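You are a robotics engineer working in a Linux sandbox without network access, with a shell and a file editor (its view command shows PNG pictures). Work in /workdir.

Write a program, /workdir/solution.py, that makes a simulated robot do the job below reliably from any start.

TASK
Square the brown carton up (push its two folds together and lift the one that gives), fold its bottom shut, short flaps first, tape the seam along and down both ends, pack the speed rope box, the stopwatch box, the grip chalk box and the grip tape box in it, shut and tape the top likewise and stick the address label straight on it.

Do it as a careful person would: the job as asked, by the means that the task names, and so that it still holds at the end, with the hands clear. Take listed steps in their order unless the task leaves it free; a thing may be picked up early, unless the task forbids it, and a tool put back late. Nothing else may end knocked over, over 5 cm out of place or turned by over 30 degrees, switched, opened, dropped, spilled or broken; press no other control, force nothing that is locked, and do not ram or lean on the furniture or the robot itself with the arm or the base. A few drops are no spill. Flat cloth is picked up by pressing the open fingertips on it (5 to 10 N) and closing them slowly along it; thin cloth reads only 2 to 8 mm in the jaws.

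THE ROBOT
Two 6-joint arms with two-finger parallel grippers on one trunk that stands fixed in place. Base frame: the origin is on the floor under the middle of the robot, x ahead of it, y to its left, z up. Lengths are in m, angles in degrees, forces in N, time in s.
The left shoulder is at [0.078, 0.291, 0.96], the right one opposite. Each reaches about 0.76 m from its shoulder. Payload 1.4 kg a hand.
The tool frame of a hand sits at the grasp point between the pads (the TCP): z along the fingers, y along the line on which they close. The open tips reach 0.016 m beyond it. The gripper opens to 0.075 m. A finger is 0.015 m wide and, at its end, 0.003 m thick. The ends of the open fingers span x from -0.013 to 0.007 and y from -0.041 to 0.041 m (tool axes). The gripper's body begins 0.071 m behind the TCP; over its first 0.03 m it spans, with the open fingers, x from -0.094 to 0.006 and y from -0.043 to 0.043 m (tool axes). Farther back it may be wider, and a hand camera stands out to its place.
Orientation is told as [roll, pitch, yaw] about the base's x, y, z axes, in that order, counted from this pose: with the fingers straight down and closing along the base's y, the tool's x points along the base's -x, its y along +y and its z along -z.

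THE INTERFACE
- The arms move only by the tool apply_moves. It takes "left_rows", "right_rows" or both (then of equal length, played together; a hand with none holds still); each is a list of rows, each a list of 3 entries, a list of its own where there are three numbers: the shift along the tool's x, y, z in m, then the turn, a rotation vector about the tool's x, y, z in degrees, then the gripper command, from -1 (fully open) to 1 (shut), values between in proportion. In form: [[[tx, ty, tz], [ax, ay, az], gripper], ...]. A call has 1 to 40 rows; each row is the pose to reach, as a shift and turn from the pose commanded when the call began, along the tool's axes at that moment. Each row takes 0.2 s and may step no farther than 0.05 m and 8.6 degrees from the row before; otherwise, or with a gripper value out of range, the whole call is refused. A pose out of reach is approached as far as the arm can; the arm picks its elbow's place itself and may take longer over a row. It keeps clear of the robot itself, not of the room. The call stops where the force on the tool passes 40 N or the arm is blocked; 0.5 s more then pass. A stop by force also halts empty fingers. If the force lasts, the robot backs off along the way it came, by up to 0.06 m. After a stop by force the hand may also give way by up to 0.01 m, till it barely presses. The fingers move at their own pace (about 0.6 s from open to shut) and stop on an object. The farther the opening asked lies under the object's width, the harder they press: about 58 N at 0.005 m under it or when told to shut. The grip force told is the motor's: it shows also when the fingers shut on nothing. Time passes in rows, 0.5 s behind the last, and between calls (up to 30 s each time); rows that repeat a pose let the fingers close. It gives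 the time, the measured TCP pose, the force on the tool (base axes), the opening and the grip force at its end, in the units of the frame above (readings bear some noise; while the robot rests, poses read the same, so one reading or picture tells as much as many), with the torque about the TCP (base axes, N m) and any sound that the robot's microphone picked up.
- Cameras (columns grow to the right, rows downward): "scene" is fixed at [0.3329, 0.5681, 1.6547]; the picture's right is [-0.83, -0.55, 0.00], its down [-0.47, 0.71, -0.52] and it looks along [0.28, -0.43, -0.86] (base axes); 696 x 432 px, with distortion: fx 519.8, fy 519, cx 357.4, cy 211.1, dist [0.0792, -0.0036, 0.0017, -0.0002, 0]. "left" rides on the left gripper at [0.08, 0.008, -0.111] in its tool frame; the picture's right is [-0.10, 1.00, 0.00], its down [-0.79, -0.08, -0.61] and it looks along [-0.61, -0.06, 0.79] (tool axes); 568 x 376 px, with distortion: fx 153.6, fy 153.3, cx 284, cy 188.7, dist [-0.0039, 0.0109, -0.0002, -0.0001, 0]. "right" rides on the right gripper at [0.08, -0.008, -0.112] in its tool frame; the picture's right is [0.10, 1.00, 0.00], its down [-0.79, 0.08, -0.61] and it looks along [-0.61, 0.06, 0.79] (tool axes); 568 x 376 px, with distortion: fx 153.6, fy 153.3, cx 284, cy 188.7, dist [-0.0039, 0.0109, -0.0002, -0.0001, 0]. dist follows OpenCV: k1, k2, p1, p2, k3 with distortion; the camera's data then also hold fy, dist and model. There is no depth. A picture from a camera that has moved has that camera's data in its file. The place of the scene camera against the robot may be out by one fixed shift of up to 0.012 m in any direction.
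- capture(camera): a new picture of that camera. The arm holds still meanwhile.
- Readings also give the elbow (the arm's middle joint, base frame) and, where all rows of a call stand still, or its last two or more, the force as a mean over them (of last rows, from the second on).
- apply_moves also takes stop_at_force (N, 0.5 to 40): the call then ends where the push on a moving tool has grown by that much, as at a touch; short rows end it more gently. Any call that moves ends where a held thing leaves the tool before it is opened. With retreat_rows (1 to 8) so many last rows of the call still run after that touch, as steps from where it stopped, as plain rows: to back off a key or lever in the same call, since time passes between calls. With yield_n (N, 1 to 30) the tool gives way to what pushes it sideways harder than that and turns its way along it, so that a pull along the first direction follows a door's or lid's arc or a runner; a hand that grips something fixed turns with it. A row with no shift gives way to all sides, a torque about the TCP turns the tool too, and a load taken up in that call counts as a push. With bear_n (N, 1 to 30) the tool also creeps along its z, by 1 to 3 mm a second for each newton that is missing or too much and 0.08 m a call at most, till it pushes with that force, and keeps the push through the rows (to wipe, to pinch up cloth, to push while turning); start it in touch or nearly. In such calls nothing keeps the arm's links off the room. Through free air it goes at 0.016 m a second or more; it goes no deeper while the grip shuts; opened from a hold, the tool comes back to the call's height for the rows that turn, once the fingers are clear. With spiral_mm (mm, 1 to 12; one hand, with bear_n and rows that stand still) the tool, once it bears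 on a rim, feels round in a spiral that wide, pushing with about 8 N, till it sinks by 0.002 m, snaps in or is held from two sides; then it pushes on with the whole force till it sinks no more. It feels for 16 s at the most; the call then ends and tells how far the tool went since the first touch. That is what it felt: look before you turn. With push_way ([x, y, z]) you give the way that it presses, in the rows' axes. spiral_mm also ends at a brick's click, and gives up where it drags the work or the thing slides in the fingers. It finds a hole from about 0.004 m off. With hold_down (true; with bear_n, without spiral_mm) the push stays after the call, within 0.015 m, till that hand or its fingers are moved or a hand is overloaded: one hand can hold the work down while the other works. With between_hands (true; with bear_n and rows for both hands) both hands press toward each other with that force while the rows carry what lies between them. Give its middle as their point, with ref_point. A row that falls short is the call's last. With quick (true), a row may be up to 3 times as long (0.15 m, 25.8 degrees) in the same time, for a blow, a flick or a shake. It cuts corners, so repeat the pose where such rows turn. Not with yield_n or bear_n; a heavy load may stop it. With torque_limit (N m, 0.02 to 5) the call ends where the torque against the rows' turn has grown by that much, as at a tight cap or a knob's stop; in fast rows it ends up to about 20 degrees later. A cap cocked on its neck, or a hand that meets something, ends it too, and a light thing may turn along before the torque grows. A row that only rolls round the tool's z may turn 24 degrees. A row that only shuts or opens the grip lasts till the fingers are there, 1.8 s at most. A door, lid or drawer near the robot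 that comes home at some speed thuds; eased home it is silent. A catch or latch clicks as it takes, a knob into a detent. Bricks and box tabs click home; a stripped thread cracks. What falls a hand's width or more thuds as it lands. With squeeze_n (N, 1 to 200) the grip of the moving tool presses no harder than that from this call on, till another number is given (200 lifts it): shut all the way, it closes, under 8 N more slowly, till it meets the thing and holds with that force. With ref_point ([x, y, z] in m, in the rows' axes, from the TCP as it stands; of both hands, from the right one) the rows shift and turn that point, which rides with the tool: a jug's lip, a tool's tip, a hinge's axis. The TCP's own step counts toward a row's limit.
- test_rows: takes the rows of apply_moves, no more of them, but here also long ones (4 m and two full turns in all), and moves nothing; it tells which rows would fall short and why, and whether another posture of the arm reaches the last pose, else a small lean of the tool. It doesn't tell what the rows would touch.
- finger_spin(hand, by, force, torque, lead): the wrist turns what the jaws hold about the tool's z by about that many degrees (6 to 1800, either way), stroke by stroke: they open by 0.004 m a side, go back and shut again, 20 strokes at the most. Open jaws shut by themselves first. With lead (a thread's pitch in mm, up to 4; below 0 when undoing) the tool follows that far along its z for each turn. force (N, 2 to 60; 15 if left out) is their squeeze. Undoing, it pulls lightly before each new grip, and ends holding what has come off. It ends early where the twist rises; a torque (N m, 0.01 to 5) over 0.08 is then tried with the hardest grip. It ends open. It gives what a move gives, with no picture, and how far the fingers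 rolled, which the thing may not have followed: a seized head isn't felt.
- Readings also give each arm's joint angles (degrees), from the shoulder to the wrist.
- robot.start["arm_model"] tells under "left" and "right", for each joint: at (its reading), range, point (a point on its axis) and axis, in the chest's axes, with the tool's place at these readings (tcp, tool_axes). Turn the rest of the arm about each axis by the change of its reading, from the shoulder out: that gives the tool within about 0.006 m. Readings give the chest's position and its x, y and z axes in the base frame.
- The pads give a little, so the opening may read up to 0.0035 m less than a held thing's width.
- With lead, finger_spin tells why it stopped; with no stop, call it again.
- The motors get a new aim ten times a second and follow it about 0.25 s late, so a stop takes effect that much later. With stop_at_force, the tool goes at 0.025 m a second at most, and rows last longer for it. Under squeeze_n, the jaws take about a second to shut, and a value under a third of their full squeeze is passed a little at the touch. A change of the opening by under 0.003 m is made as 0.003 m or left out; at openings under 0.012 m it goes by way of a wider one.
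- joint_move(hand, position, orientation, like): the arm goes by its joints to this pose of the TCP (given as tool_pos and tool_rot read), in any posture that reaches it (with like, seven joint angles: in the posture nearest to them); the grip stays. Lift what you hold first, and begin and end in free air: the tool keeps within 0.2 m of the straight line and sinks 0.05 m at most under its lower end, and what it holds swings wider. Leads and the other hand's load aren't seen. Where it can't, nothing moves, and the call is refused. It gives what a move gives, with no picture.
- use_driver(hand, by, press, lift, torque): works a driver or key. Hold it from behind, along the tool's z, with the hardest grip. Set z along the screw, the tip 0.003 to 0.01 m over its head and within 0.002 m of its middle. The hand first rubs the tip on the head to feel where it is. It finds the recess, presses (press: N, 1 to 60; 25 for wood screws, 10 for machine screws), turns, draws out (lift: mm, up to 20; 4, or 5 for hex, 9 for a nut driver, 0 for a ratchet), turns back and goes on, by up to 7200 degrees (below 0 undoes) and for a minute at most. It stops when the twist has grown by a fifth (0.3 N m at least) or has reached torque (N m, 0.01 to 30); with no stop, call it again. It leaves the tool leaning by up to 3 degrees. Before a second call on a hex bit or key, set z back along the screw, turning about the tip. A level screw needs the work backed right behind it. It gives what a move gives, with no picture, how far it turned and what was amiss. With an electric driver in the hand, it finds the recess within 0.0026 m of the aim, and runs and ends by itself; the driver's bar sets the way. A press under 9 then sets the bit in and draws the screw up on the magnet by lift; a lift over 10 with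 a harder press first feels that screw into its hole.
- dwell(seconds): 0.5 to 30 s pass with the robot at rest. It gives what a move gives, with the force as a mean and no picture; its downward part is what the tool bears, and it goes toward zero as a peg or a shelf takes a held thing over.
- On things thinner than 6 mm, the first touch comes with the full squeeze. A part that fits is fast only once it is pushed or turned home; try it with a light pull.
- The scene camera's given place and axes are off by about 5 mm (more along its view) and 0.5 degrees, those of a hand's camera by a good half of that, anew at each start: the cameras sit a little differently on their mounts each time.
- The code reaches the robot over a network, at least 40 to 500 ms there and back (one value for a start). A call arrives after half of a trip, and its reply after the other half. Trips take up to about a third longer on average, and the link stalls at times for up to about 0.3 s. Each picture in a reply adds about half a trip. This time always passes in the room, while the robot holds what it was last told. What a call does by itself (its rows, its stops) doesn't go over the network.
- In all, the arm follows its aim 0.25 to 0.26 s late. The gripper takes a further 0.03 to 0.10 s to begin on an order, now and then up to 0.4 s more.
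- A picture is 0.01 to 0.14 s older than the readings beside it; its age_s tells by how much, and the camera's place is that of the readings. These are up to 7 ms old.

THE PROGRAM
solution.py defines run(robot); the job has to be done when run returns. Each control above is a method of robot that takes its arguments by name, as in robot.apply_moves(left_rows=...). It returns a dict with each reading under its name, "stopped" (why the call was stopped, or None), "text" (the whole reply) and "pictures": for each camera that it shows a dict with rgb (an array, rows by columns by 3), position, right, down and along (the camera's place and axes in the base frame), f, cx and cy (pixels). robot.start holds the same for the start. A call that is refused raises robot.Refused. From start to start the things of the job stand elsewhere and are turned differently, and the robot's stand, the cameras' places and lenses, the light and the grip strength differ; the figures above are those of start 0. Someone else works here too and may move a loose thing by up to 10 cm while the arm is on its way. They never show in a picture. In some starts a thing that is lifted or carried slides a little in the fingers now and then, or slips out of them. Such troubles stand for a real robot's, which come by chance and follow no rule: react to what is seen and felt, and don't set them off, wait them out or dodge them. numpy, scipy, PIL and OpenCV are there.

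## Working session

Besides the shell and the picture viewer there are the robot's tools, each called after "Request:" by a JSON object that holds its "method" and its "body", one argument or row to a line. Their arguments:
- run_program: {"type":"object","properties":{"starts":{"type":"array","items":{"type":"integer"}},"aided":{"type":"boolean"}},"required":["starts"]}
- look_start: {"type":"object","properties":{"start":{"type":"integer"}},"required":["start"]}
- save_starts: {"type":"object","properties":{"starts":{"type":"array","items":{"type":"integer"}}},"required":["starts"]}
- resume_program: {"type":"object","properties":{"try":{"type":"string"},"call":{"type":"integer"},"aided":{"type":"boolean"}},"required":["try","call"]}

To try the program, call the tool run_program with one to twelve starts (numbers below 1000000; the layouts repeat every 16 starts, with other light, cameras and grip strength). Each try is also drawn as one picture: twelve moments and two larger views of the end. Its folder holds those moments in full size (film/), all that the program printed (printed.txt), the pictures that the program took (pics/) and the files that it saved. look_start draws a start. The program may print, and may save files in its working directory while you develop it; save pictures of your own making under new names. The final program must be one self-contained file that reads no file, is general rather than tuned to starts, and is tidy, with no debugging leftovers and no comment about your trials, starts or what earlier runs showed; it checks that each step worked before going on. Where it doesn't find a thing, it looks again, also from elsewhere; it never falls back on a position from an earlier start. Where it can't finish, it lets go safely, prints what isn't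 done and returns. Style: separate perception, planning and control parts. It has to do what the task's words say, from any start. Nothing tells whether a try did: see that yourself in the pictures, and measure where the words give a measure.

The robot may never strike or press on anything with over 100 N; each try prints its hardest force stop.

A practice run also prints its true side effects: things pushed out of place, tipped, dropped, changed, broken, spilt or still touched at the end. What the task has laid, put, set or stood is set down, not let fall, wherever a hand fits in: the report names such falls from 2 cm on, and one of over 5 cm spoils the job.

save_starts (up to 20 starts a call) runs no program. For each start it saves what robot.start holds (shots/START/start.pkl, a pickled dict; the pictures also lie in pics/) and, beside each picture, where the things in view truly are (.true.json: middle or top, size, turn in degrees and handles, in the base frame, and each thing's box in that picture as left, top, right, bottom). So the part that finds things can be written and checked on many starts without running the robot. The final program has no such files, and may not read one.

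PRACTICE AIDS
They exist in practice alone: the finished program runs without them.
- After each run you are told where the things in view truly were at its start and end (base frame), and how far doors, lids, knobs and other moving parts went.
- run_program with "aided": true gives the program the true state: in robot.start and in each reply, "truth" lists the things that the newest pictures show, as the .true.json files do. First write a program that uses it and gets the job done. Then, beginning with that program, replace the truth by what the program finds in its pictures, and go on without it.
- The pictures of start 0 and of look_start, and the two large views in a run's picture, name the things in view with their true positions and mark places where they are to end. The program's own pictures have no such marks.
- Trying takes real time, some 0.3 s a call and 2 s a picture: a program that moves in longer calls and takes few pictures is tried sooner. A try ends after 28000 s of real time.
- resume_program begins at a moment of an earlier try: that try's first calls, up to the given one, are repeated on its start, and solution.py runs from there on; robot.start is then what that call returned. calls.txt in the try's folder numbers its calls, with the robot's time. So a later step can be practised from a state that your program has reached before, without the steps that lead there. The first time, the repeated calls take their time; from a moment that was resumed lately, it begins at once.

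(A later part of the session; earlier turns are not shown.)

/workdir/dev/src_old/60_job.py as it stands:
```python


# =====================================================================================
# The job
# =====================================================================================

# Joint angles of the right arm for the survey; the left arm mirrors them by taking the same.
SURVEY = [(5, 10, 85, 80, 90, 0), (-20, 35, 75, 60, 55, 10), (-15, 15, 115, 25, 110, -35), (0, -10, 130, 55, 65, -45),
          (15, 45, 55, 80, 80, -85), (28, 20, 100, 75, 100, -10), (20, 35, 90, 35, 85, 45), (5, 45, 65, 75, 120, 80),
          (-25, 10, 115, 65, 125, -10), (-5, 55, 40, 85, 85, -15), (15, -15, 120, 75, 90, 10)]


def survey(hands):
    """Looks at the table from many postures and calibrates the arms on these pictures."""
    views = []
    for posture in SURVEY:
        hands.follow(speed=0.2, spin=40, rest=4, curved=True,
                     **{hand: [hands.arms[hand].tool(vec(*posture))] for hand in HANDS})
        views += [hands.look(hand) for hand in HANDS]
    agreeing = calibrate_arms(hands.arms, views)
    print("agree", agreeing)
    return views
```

```bash
cd /workdir; ls; ls dev dev/src; wc -l dev/src/*.py
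```

```text
dev
pics
runs
shots
solution.py
start0
v
dev:
__pycache__
an1.py
an10.py
an11.py
an12.py
an13.py
an14.py
an15.py
an16.py
an17.py
an18.py
an19.py
an2.py
an20.py
an21.py
an22.py
an23.py
an24.py
an25.py
an26.py
an27.py
an28.py
an29.py
an3.py
an30.py
an31.py
an32.py
an4.py
an5.py
an6.py
an7.py
an8.py
an9.py
b1.py
b10.py
b11.py
b12.py
b13.py
b14.py
b15.py
b16.py
b2.py
b3.py
b4.py
b5.py
b6.py
b7.py
b8.py
b9.py
c1.py
c2.py
cal
dk.py
dk_old.py
e1.py
ed.py
fl.py
h1.py
hist.py
hooks.py
ih.py
ih2.py
kin0.py
kit.py
lk.py
m.sh
m1.out
m2.out
mock.out
mock.py
p.sh
probeS.pkl
q.py
q2.py
r.sh
src
src_old
sv.py
t.py
tr.sh
x.py

dev/src:
00_geometry.py
05_models.py
08_seeing.py
10_calibration.py
12_tracking.py
20_gestures.py
25_planning.py
30_control.py
35_worker.py
40_skills.py
60_job.py
   254 dev/src/00_geometry.py
   296 dev/src/05_models.py
   276 dev/src/08_seeing.py
   170 dev/src/10_calibration.py
    51 dev/src/12_tracking.py
   348 dev/src/20_gestures.py
   223 dev/src/25_planning.py
   216 dev/src/30_control.py
   257 dev/src/35_worker.py
   775 dev/src/40_skills.py
    21 dev/src/60_job.py
  2887 total
```

```bash
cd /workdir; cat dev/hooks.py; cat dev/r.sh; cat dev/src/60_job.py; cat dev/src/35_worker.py
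```

```text
"""tracing, checkpoints and truth for real runs. solution.py: from hooks import *; def run(robot): full(robot)"""
import sys,zlib,inspect,traceback; sys.path.insert(0,'/workdir/dev')
from dk import *
from sv import gauge
from scipy.optimize import least_squares
class S: n=0; TR={}; G=Pose(FREE); top=False; depth=0; w=None; aid=False; log=None; looks=0; verbose=False
def say(*a):
    if S.log is None: S.log=open('trace.txt','a')
    print(*a,file=S.log,flush=True)
def note(o):
    for t in o.get('truth',[]): S.TR[t['name'].replace('brown carton','C')]=dict(t,n=S.n)
_call=Hands.call
def call(s,control,**k):
    try: o=_call(s,control,**k)
    except s.robot.Refused as e: S.n+=1; say('   !! REFUSED',S.n,control,e); raise
    S.n+=1; note(o)
    extra=[l for l in o["text"].split("\n") if l and not l.startswith(('left_','right_','chest','clock','taken','stops so far')) and 'joints allow' not in l]
    if extra or o.get('stopped'): say('   !!',S.n,control,o.get('stopped'),str(extra)[:300])
    if control=='apply_moves':
        f=sys._getframe(1)
        while f and not f.f_code.co_filename.endswith('40_skills.py'): f=f.f_back
        who=f'{f.f_code.co_name}:{f.f_lineno}' if f else '?'
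        with open('moves.txt','a') as g:
            print(S.n,f"{s.reading['clock']:.0f}s",who,*[f"{h[0]} lag{np.round(s.lag(h)*1e3).astype(int)} F{np.round(s.exerted(h)).astype(int)} w{s.opening(h)*1e3:.1f}" for h in HANDS if h+'_rows' in k],brief(),file=g)
    return o
Hands.call=call
def fresh(): return {k:t for k,t in S.TR.items() if t['n']==S.n}
def true_gun_in_hand(w):
    t=fresh().get('red tape gun'); c=w and w.cargo.get('right')
    if not t or not c or c.name!='tape gun': return None
    tool=w.hands.pose('right'); P=tool@c.thing.pose; a,b=P.local(S.G.at(t['centre'])),P.local(S.G.at(t['handles'][0])); d=a-b
    return c.thing.but(pose=c.thing.pose@Pose((a[0]+0.002,0,a[2]-0.002),ry(-atand(d[2],d[0]))))
def gun_text():
    g=true_gun_in_hand(S.w)
    if not g: return ''
    d=GUN_TAPING_GRASP@g.pose if abs(g.pose.R[1,1]-GUN_TAPING_GRASP.R[1,1])<1 else GUN_CARRYING_GRASP@g.pose
    return f" gun{np.round((d.at(GUN_TAPING_GRASP.p)-GUN_TAPING_GRASP.p)*1e3).astype(int)} r{rotvec(d.R)[1]:.0f} t{fresh()['red tape gun']['tilt']} "
def brief():
    T=fresh(); c=T.get('C')
    l=T.get('address label'); l=f"label{l['centre']} y{l['yaw']} t{l['tilt']} " if l and S.top and S.w and ('address label' in S.w.things or 'label' in str(inspect.stack(0)[4:9])) else ''
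    return '| '+l+gun_text()+(f"{c['centre']} y{c['yaw']:.0f} t{c['tilt']} " if c else '')+' '.join(f"{''.join(w[0] for w in k.split()[1:])}={t['now']:.0f}" for k,t in sorted(T.items()) if 'now' in t and (('top' in k)==S.top or k=='C left wall'))
WALL={'right':0,'back':1,'left':2,'front':3}
def true_carton(est,T,G,top):
    if top: est=Carton(est.pose@Pose(FREE,ry(180)),180-est.shear)
    fl=[(WALL[k.split()[1]],1 if 'bottom' in k else -1,t) for k,t in T.items() if k.startswith('C ') and k.endswith('flap')]
    if len(fl)<2: return None
    sh=[t['now'] if 'back' not in k else 180-t['now'] for k,t in T.items() if k.startswith('C ') and k.endswith('wall')]
    shear=max(3.4,np.mean(sh)) if sh else est.shear
    def res(x,R0):
        c=Carton(Pose(est.pose.p+x[:3],rotation(x[3:]*500)@R0),shear); r=[]
        for w,e,t in fl:
            h=c.hinge(w); r+=[*(h.at(Z*c.HINGE[w]*(e-1))-G.at(t['pivot'])),*(0.05*(-e*h.R[:,0]-G.R@t['axis']))]
        return r
    best=min(((least_squares(res,np.zeros(6),args=(R0,)),R0) for R0 in (est.pose.R,rx(90)@est.pose.R,ry(90)@est.pose.R)),key=lambda a:a[0].cost); x,R0=best[0].x,best[1]
    up=[np.nan]*4; lo=[np.nan]*4
    for w,e,t in fl: (up if e>0 else lo)[w]=t['now']
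    c=Carton(Pose(est.pose.p+x[:3],rotation(x[3:]*500)@R0),shear,up,lo)
    if top: m=lambda a:[a[2],a[1],a[0],a[3]]; c=Carton(c.pose@Pose(FREE,ry(180)),180-shear,m(lo),m(up))
    return c.but(res=np.sqrt(2*best[0].cost/len(fl)))
def true_thing(name,est,T,G,top):
    if name=='carton': return true_carton(est,T,G,top)
    t=T.get({'tape gun':'red tape gun','label feeder':'address label'}.get(name,name))
    if t is None: return None
    P=G@Pose(t['centre'],rz(t['yaw']))
    if name=='label feeder': P=P@Pose(FREE,rz(90))@Pose((0.044,0,-0.0385))
    if name=='address label': P=P@Pose(FREE,rz(90))
    if name in Box.KINDS or name=='address label':
        if abs(wrap(P.yaw-est.pose.yaw))>90: P=P@Pose(FREE,rz(180))
    if name in Box.KINDS:
        size=Box.KINDS[name][1]; est=est.but(size=size[[0,2,1]] if 60<t['tilt']<120 else size)
    return est.but(pose=P,tilt=t['tilt'])
def tell(t):
    s=f"({t.pose.p[0]:.3f},{t.pose.p[1]:.3f},{t.pose.p[2]:.3f}) y{t.pose.yaw:.0f}"
    if isinstance(t,Carton): s+=f" zz{t.pose.R[2,2]:.1f} sh{t.shear:.0f} up["+' '.join(f'{a:.0f}' for a in t.upper)+']'
    return s
def compare(f,t):
    if t is None: return 'no truth'
    d=(f.pose.p-t.pose.p)*1e3; r=rotvec(f.pose.R@t.pose.R.T); s=f"ERR {d[0]:.0f},{d[1]:.0f},{d[2]:.0f} y{r[2]:.1f} t{np.hypot(*r[:2]):.0f}"
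    if isinstance(f,Carton): s+=f" sh{f.shear-t.shear:.0f} up["+' '.join(f'{a-b:.0f}' for a,b in zip(f.upper,t.upper))+']'
    elif t.tilt: s+=f' TILT {t.tilt}'
    if isinstance(f,Box) and f.size[1]!=t.size[1]: s+=' WRONGFORM'
    return s
def dump(kind,*a):
    os.makedirs('looks',exist_ok=True)
    def strip(o):
        if isinstance(o,View): o=copy.copy(o); o.cache={}
        return [strip(x) for x in o] if type(o) is list else o
    open(f'looks/{S.n:04}_{kind}.pkl','wb').write(zlib.compress(pickle.dumps(([strip(x) for x in a],fresh_all(),S.G,S.top)),1))
def fresh_all(): return {k:t for k,t in S.TR.items() if t['n']>=S.moved}
S.moved=0
_send=Hands.send
def send(s,*a):
    try: return _send(s,*a)
    finally:
        if any(s.push[h].any() for h in HANDS) or S.w and (S.w.cargo or S.w.pinching): S.moved=S.n
Hands.send=send
def load(f): return pickle.loads(zlib.decompress(open(f,'rb').read()))
_identify=Worker.identify
def identify(w,name,guesses,views,*a):
    t0=time.process_time(); f=_identify(w,name,guesses,views,*a); dump('id',name,list(guesses),views,*a)
    T=fresh_all(); t=true_thing(name,f or guesses[0],T,S.G,S.top)
    say(' '*S.depth+f"  ~{S.n} {name} {len(views)}v",'NOT FOUND' if f is None else f"{tell(f)} sup{f.support:.2f} {compare(f,t)}",f'{time.process_time()-t0:.1f}s','' if f or not t else 'true '+tell(t))
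    if S.aid and t is not None:
        g=f or guesses[0]
        if name=='carton': t=t.but(upper=tuple(b if np.isnan(a) else min(a,90) for a,b in zip(t.upper,g.upper)),lower=g.lower,pose=g.put(*t.pose.p[:2],g.pose.yaw-rotvec(g.pose.R@t.pose.R.T)[2]).pose)
        return t
    return f
Worker.identify=identify
_cargo=Worker.check_cargo
def check_cargo(w,hand,views):
    c=w.cargo[hand]; tool=w.hands.pose(hand); before=c.thing; dump('cargo',c.name,c.thing,tool,views,w.in_sight(c.name))
    try:
        g=_cargo(w,hand,views); t=S.aid and true_gun_in_hand(w)
        if t: say('      true gun vs fit',np.round(c.thing.pose.local(t.pose.p)*1e3),np.round(rotvec(c.thing.pose.R.T@t.pose.R))); c.thing=t; g=c.grasp
        return g
    finally:
        t=fresh_all().get({'tape gun':'red tape gun'}.get(c.name,c.name)); d=c.thing.pose.p-before.pose.p
        say(' '*S.depth+f"  ~{S.n} cargo {c.name} moved {np.round(d*1e3)} {np.round(rotvec(c.thing.pose.R@before.pose.R.T))} sup{getattr(c.thing,'support',0):.2f}",
            '' if not t else f"ERR(tool) {np.round((c.thing.pose.p-tool.local(S.G.at(t['centre'])))*1e3)} tilt {t['tilt']} mine {math.degrees(math.acos(np.clip((tool@c.thing.pose).R[2,2],-1,1))):.0f}")
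Worker.check_cargo=check_cargo
_stock=Worker.stock
def stock(w,views):
    dump('stock',views,w.hands.arms); _stock(w,views)
    pickle.dump(w.lens,open('lens.pkl','wb')); W=w.things
    if 'C' in S.TR:
        o=things(S.TR); o['tape gun']=o.get('gun'); o['label feeder']=o.get('feeder'); N_=[n for n in ['carton','tape gun',*Box.KINDS] if W.get(n) and o.get(n)]
        S.G=gauge([W[n] for n in N_],[o[n] for n in N_])
        for n,f in W.items(): say('   ',n,f and tell(f),compare(f,true_thing(n,f,S.TR,S.G,False)) if f and o.get(n) else '')
Worker.stock=stock
def checkpoint(w,name):
    H=w.hands; keep=H.robot,H.reading,w.lens; H.robot=None; H.reading={k:v for k,v in H.reading.items() if k not in('pictures','truth')}; w.lens=None
    with open('states.pkl','ab') as f: pickle.dump((S.n,name,pickle.dumps((w,S.TR,S.G,S.top,S.moved))),f)
    H.robot,H.reading,w.lens=keep
def traced(f,name):
    @functools.wraps(f)
    def g(w,*a,**k):
        checkpoint(w,name); say(' '*S.depth+f"{S.n} {w.hands.reading['clock']:.0f}s {name}",*[x if isinstance(x,(str,int)) else tell(x) for x in a if isinstance(x,(str,int,Thing))]); S.depth+=1
        try: return f(w,*a,**k)
        except Failed as e: say(' '*S.depth+f'{S.n} FAILED in {name}: {e}'); raise
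        finally: S.depth-=1
    return g
QUIET={'spring_back','holding_force','mat_front','mat_right','glide_poses','box_at','look_at_flaps','sealing_place','tumbling_place','take_by_the_sides','leave_the_sides','bring'}
for n,f in list(sol.__dict__.items()):
    if inspect.isfunction(f) and f.__code__.co_filename.endswith('40_skills.py') and f.__code__.co_varnames[:1]==('worker',) and n not in QUIET and not n.endswith('_needs'):
        sol.__dict__[n]=globals()[n]=traced(f,n)
for n in ('recover','finish','survey'): setattr(Worker,n,traced(getattr(Worker,n),n))
sol.STEPS=tuple((a,getattr(sol,f.__name__,None) or getattr(Worker,f.__name__)) for a,f in sol.STEPS)
_turned=sol.turn_over
def _print(*a): say('   PRINT',*a)
sol.print=lambda *a:(print(*a),_print(*a))
_to=sol.turned_over
def _turned_over(c):
    if sys._getframe(1).f_code.co_name=='turn_over': S.top=True
    return _to(c)
sol.turned_over=_turned_over
def restore(run,n,name=None):
    d=sorted(glob.glob(f'/workdir/runs/{run}*'))[-1]; f=open(d+'/states.pkl','rb')
    while True:
        k,nm,b=pickle.load(f)
        if k==n and name in(None,nm): break
    w,S.TR,S.G,S.top,S.moved=pickle.loads(b); S.n=n; S.w=w; w.lens=pickle.load(open(d+'/lens.pkl','rb'))
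    return w
def resume(robot,run,n,name=None):
    w=restore(run,n,name); H=w.hands; H.robot=robot; pickle.dump(w.lens,open('lens.pkl','wb'))
    if 'left_tool_pos' in robot.start:
        gap=max(H.read_pose(h).gap(Pose(robot.start[h+'_tool_pos'],from_rpy(*robot.start[h+'_tool_rot'])))[0] for h in HANDS)
        assert gap<0.004,f'wrong call {gap}'
    return w
def steps(w,first=0,last=99,before=None):
    try:
        if before: before()
        for what,step in sol.STEPS[first:last]: step(w)
        print('DONE')
    except (Failed,w.hands.robot.Refused) as e: sol.print('STOPPED',e); return
    except Exception: say(traceback.format_exc()); raise
    if last>=len(sol.STEPS): w.finish()
    else: checkpoint(w,'end'); say(S.n,'end')
def begin(robot):
    note(robot.start); S.w=Worker(robot); return S.w
def full(robot,last=99): steps(begin(robot),0,last)
#!/bin/bash
# r.sh run call first_step [last_step] [name] [before-code]
cat > /workdir/solution.py <<F
import sys; sys.path.insert(0,'/workdir/dev')
from hooks import *
def run(robot):
    w=resume(robot,'$1',$2,${5:-None}); S.aid=${AID:-False}
    def before():
        ${6:-pass}
    steps(w,$3,${4:-99},before)
F


# =====================================================================================
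# The job as a whole
# =====================================================================================

STEPS = (("finding the things", Worker.survey), ("squaring the carton up", square_up), ("folding the bottom shut", fold_bottom),
         ("taping the bottom", tape_seam), ("turning the carton over", turn_over), ("packing the boxes", pack),
         ("folding the top shut", fold_top), ("taping the top", tape_seam), ("putting the tape gun back", return_gun),
         ("sticking the label on", stick_label))


def run(robot):
    worker = Worker(robot)
    for k, (_, step) in enumerate(STEPS):
        try:
            step(worker)
        except (Failed, robot.Refused) as trouble:
            print(f"Stopped: {trouble}. Not done: {', '.join(what for what, _ in STEPS[k:])}.")
            break
    worker.finish()


# =====================================================================================
# Control: going about, looking, taking and setting down
# =====================================================================================

# Joint angles for the survey, the same for both arms.
SURVEY = [(5, 10, 85, 80, 90, 0), (-20, 35, 75, 60, 55, 10), (-15, 15, 115, 25, 110, -35), (0, -10, 130, 55, 65, -45),
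          (15, 45, 55, 80, 80, -85), (28, 20, 100, 75, 100, -10), (20, 35, 90, 35, 85, 45), (5, 45, 65, 75, 120, 80),
          (-25, 10, 115, 65, 125, -10), (-5, 55, 40, 85, 85, -15), (15, -15, 120, 75, 90, 10), (-15, 10, 85, 65, 90, 0)]


class Cargo:
    """A thing in the jaws, in the tool's frame, with the opening that it gave and the place that it was taken from."""

    def __init__(self, name, origin, grasp, width):
        self.name, self.origin, self.width = name, origin, width
        self.thing = origin.but(pose=grasp.inverse())

    @property
    def grasp(self):
        return self.thing.pose.inverse()


class Worker:
    """Joins eyes, plans and hands, and keeps what is known of the things."""

    def __init__(self, robot):
        self.hands, self.things = Hands(robot), {}
        self.planner = Planner(self.hands.arms, self.things)
        self.cargo, self.pinching, self.first_seen, self.packed = {}, set(), {}, {}
        self.lens, self.neutral = {}, {}

    @property
    def carton(self):
        return self.things["carton"]

    def idle(self, hand):
        return hand not in self.cargo and hand not in self.pinching and not self.hands.push[hand].any()

    def until(self, done, act, what, tries=3):
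        """Acts until it is seen to be done; picks itself up after mishaps."""
        for _ in range(tries):
            if done():
                return
            try:
                act()
            except Failed as mishap:
                print(f"While trying to {what}: {mishap}")
                self.recover()
        if not done():
            raise Failed(f"could not {what}")

    def recover(self):
        """Takes the hands off everything but what they still carry, and looks at the carton anew."""
        for hand in HANDS:
            if hand in self.cargo and not self.holds(hand):
                self.release(hand, self.cargo[hand].origin.put(*self.hands.pose(hand).p[:2], self.cargo[hand].origin.pose.yaw))
            with contextlib.suppress(Failed):
                self.back_off(hand)
        self.look("carton", *self.carton.likely_upsets(), flaps=self.carton.loose_flaps())

    def back_off(self, hand):
        hands = self.hands
        hands.move(hand, Way(push=FREE))
        if hand not in self.cargo:
            hands.load[hand] = None
            self.pinching.discard(hand)
            if hands.opening(hand) > 0.001:
                hands.set_jaws(hand, min(WIDE, hands.opening(hand) + 0.012))
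        tool = hands.target(hand)
        if tool.p[2] < 0.98:
            hands.move(hand, Way(tool) + (0.05 * Z - 0.03 * tool.R[:, 2]), speed=0.06)

    # ---- free motion

    def limbs(self):
        hands = self.hands
        return {hand: Limb(hands.arms[hand], hands.aim[hand], hands.jaws[hand] if hand not in self.cargo else self.cargo[hand].width,
                           thing_balls(self.cargo[hand].thing) if hand in self.cargo else NOTHING) for hand in HANDS}

    def go(self, **ways):
        """Takes the hands through free air to these waypoints; an idle hand makes room."""
        hands = self.hands
        goals = {hand: hands.reach(hand, way.pose_for(hands.arms[hand])) for hand, way in ways.items()}
        limbs = self.limbs()
        plan, slack = self.planner.routes(limbs, goals)
        for hand in set(HANDS) - set(ways):
            crowded = apart(limbs[hand].balls(), limbs[OTHER[hand]].at(goals[OTHER[hand]]).balls()) < 0.06
            if (slack < 0 or crowded) and self.idle(hand) and abs(limbs[hand].angles - PARK).max() > 1:
                roomy = self.planner.routes(limbs, {hand: PARK, **goals})
                plan, slack = roomy if roomy[1] > min(slack, 0) - 0.005 else (plan, slack)
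        if slack < -0.035:
            raise Failed("there is no free way for the hands")
        for hand, postures in plan:
            path = [Way(hands.arms[hand].tool(posture), push=FREE) for posture in postures]
            jaws = ways[hand].jaws if hand in ways and hand not in self.cargo else None
            hands.move(hand, *path, Way(jaws=jaws), curved=True, speed=0.12 if hand in self.cargo else 0.2, spin=40, rest=2)

    def take_posture(self, **postures):
        self.go(**{hand: Way(self.hands.arms[hand].tool(posture)) for hand, posture in postures.items()})

    def park(self, *hands):
        self.take_posture(**dict.fromkeys(hands, PARK))

    # ---- looking

    def survey(self):
        """Looks at the table from many postures, calibrates the arms and finds all things."""
        hands, views = self.hands, []
        for posture in SURVEY:
            hands.follow(speed=0.2, spin=40, rest=4, curved=True, **{hand: [hands.arms[hand].tool(vec(*posture))] for hand in HANDS})
            views += [hands.picture(hand) for hand in HANDS]
        self.stock(views)

    def stock(self, views):
        for view in views:
            self.lens[view.name] = copy.copy(view)
            self.lens[view.name].clear_to = np.where(view.hidden, 0, 9).astype(np.float32)
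        for hand in HANDS:
            self.neutral[hand] = np.median(np.vstack([view.table_tints() for view in views if view.name == hand]), 0)
        for view in views:
            view.balance(self.neutral[view.name])
        self.things.update(take_stock(self.hands.arms, views))
        for hand in HANDS:
            self.hands.aim_at_rest(hand)
        self.first_seen = dict(self.things)

    def picture(self, hand):
        view = self.hands.picture(hand)
        view.balance(self.neutral[hand])
        return view

    def view(self, hand, points, hiding, earlier=(), facing=None):
        """A picture of these points; an idle hand first goes where it sees them well, and otherwise than the earlier views."""
        if self.idle(hand):
            limbs = self.limbs()
            posture = self.planner.lookout(limbs[hand], limbs[OTHER[hand]], self.lens[hand], points, hiding,
                                           [view.pose.p for view in earlier], facing)
            if posture is not limbs[hand].angles:
                self.take_posture(**{hand: posture})
        return self.picture(hand)

    def in_sight(self, name):
        """All other things that may hide the named one."""
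        return self.planner.others(name) + [cargo.thing.but(pose=self.hands.pose(hand) @ cargo.thing.pose)
                                            for hand, cargo in self.cargo.items() if cargo.name != name]

    def look(self, name, *guesses, hands=HANDS, views=(), flaps=None):
        """Finds a thing anew, at one of the guesses or around the first, and looks again from elsewhere until it has."""
        guesses, views = guesses or (self.things[name],), list(views)
        self.things[name] = guesses[0]
        for extent, turns in ((0.12, 30), (0.12, 30), (0.2, 90), (0.35, 180)):
            known = self.in_sight(name)
            for hand in hands if not views or extent > 0.12 else ():
                views.append(self.view(hand, guesses[0].corners(), hulls(known), views))
            found = self.identify(name, guesses, views, known, extent, turns, flaps)
            if found:
                self.things[name] = found
                return found
            views, hands = (views, HANDS) if extent > 0.12 else ([], hands)
        raise Failed(f"the {name} is nowhere to be seen")

    def identify(self, name, guesses, views, known, extent, turns, flaps):
        found = recognise(guesses, views, known, extent, turns)
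        return fit_carton(found, views, known, flaps or {}) if found and name == "carton" else found

    def confirm(self, name, *hands):
        """Makes sure, from where the hands are about to take hold, that the thing has not been moved."""
        before, poses = self.things[name], [self.hands.target(hand) for hand in hands]
        found = self.look(name, hands=hands, views=[self.picture(hand) for hand in hands])
        distance, angle = found.pose.gap(before.pose)
        if distance > 0.015 or angle > 10:
            raise Failed(f"the {name} has been moved")
        if any(pose.gap(self.hands.target(hand))[0] > 0.001 for hand, pose in zip(hands, poses)):
            self.go(**{hand: Way(pose) for hand, pose in zip(hands, poses)})
        return found

    def check_cargo(self, hand, views):
        """Takes over how the thing lies in the jaws, and returns the grasp."""
        cargo = self.cargo[hand]
        found = fit_in_hand(cargo.thing, self.hands.pose(hand), views, hulls(self.in_sight(cargo.name)))
        if not self.holds(hand):
            raise Failed(f"the {cargo.name} has slipped out of the fingers")
        if found.support > found.SUPPORT:
            cargo.thing = found
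        return cargo.grasp

    def sees_tape(self):
        self.look("carton", flaps={1: (40, 90), 3: (40, 90)})
        return min(self.carton.upper[1::2]) > 75

    def look_inside(self, name):
        box = self.things.pop(name)
        self.things[name] = None
        self.packed[name] = box

    def finish(self):
        self.park(*HANDS)

    # ---- taking and setting down

    def holds(self, hand):
        return self.hands.opening(hand) > 0.5 * self.cargo[hand].width

    def descend(self, hand, pose, back):
        """Brings the hand exactly to a pose, from this far back."""
        hands = self.hands
        hands.move(hand, Way(pose) + back, rest=2)
        hands.settle(hand)
        hands.move(hand, pose, speed=0.05, rest=2)
        if np.linalg.norm(hands.lag(hand)) > 0.009:
            raise Failed("the fingers met something")

    def pick(self, hand, name, grasp, width, squeeze, back=Z):
        """Takes hold of a thing; the grasp is a waypoint in its frame."""
        self.go(**{hand: Way(self.things[name].pose @ grasp.pose, grasp.jaws) + 0.09 * back})
        thing = self.confirm(name, hand)
        self.descend(hand, thing.pose @ grasp.pose, 0.04 * back)
        opening = self.hands.grip(hand, squeeze)
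        if not width - 0.005 < opening < width + 0.012:
            raise Failed(f"the fingers did not get hold of the {name}")
        self.cargo[hand], self.things[name] = Cargo(name, thing, grasp.pose, opening), None
        self.hands.load[hand] = thing.WEIGHT, grasp.pose.local(thing.CENTRE_OF_MASS)

    def release(self, hand, thing):
        self.things[self.cargo.pop(hand).name], self.hands.load[hand] = thing, None

    def set_down(self, hand, thing, jaws):
        """Lowers what the hand holds from just above this place, lets go of it and rises."""
        hands, pose = self.hands, thing.pose @ self.cargo[hand].grasp
        hands.move(hand, pose + 0.002 * Z, speed=0.05, rest=2)
        self.release(hand, thing)
        hands.move(hand, pose, Way(jaws=jaws), rest=4)
        hands.move(hand, Way(pose) + 0.07 * Z)

    def carry(self, hand, thing, jaws):
        """Carries what the hand holds to this place, low over the table, and sets it down."""
        self.hands.shift(hand, 0.03 * Z)
        self.go(**{hand: Way(thing.pose @ self.cargo[hand].grasp) + 0.03 * Z})
        self.set_down(hand, thing, jaws)

    def pinch(self, hand, pose_on, back, jaws=0.05, squeeze=30):
        """Takes hold of a flap at pose_on(carton)."""
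        self.go(**{hand: Way(pose_on(self.carton), jaws) + back})
        self.hands.move(hand, pose_on(self.carton), speed=0.06, rest=2)
        self.close_on_flap(hand, squeeze)

    def close_on_flap(self, hand, squeeze, widest=0.01):
        self.pinching.add(hand)
        if not 0.001 < self.hands.grip(hand, squeeze) < widest:
            raise Failed("the fingers did not get hold of the flap")

    def unpinch(self, hand, away, openings=(0.015, 0.03)):
        self.hands.move(hand, *[Way(jaws=opening, push=FREE) for opening in openings], rest=2)
        self.pinching.discard(hand)
        self.hands.shift(hand, away, speed=0.08)
```

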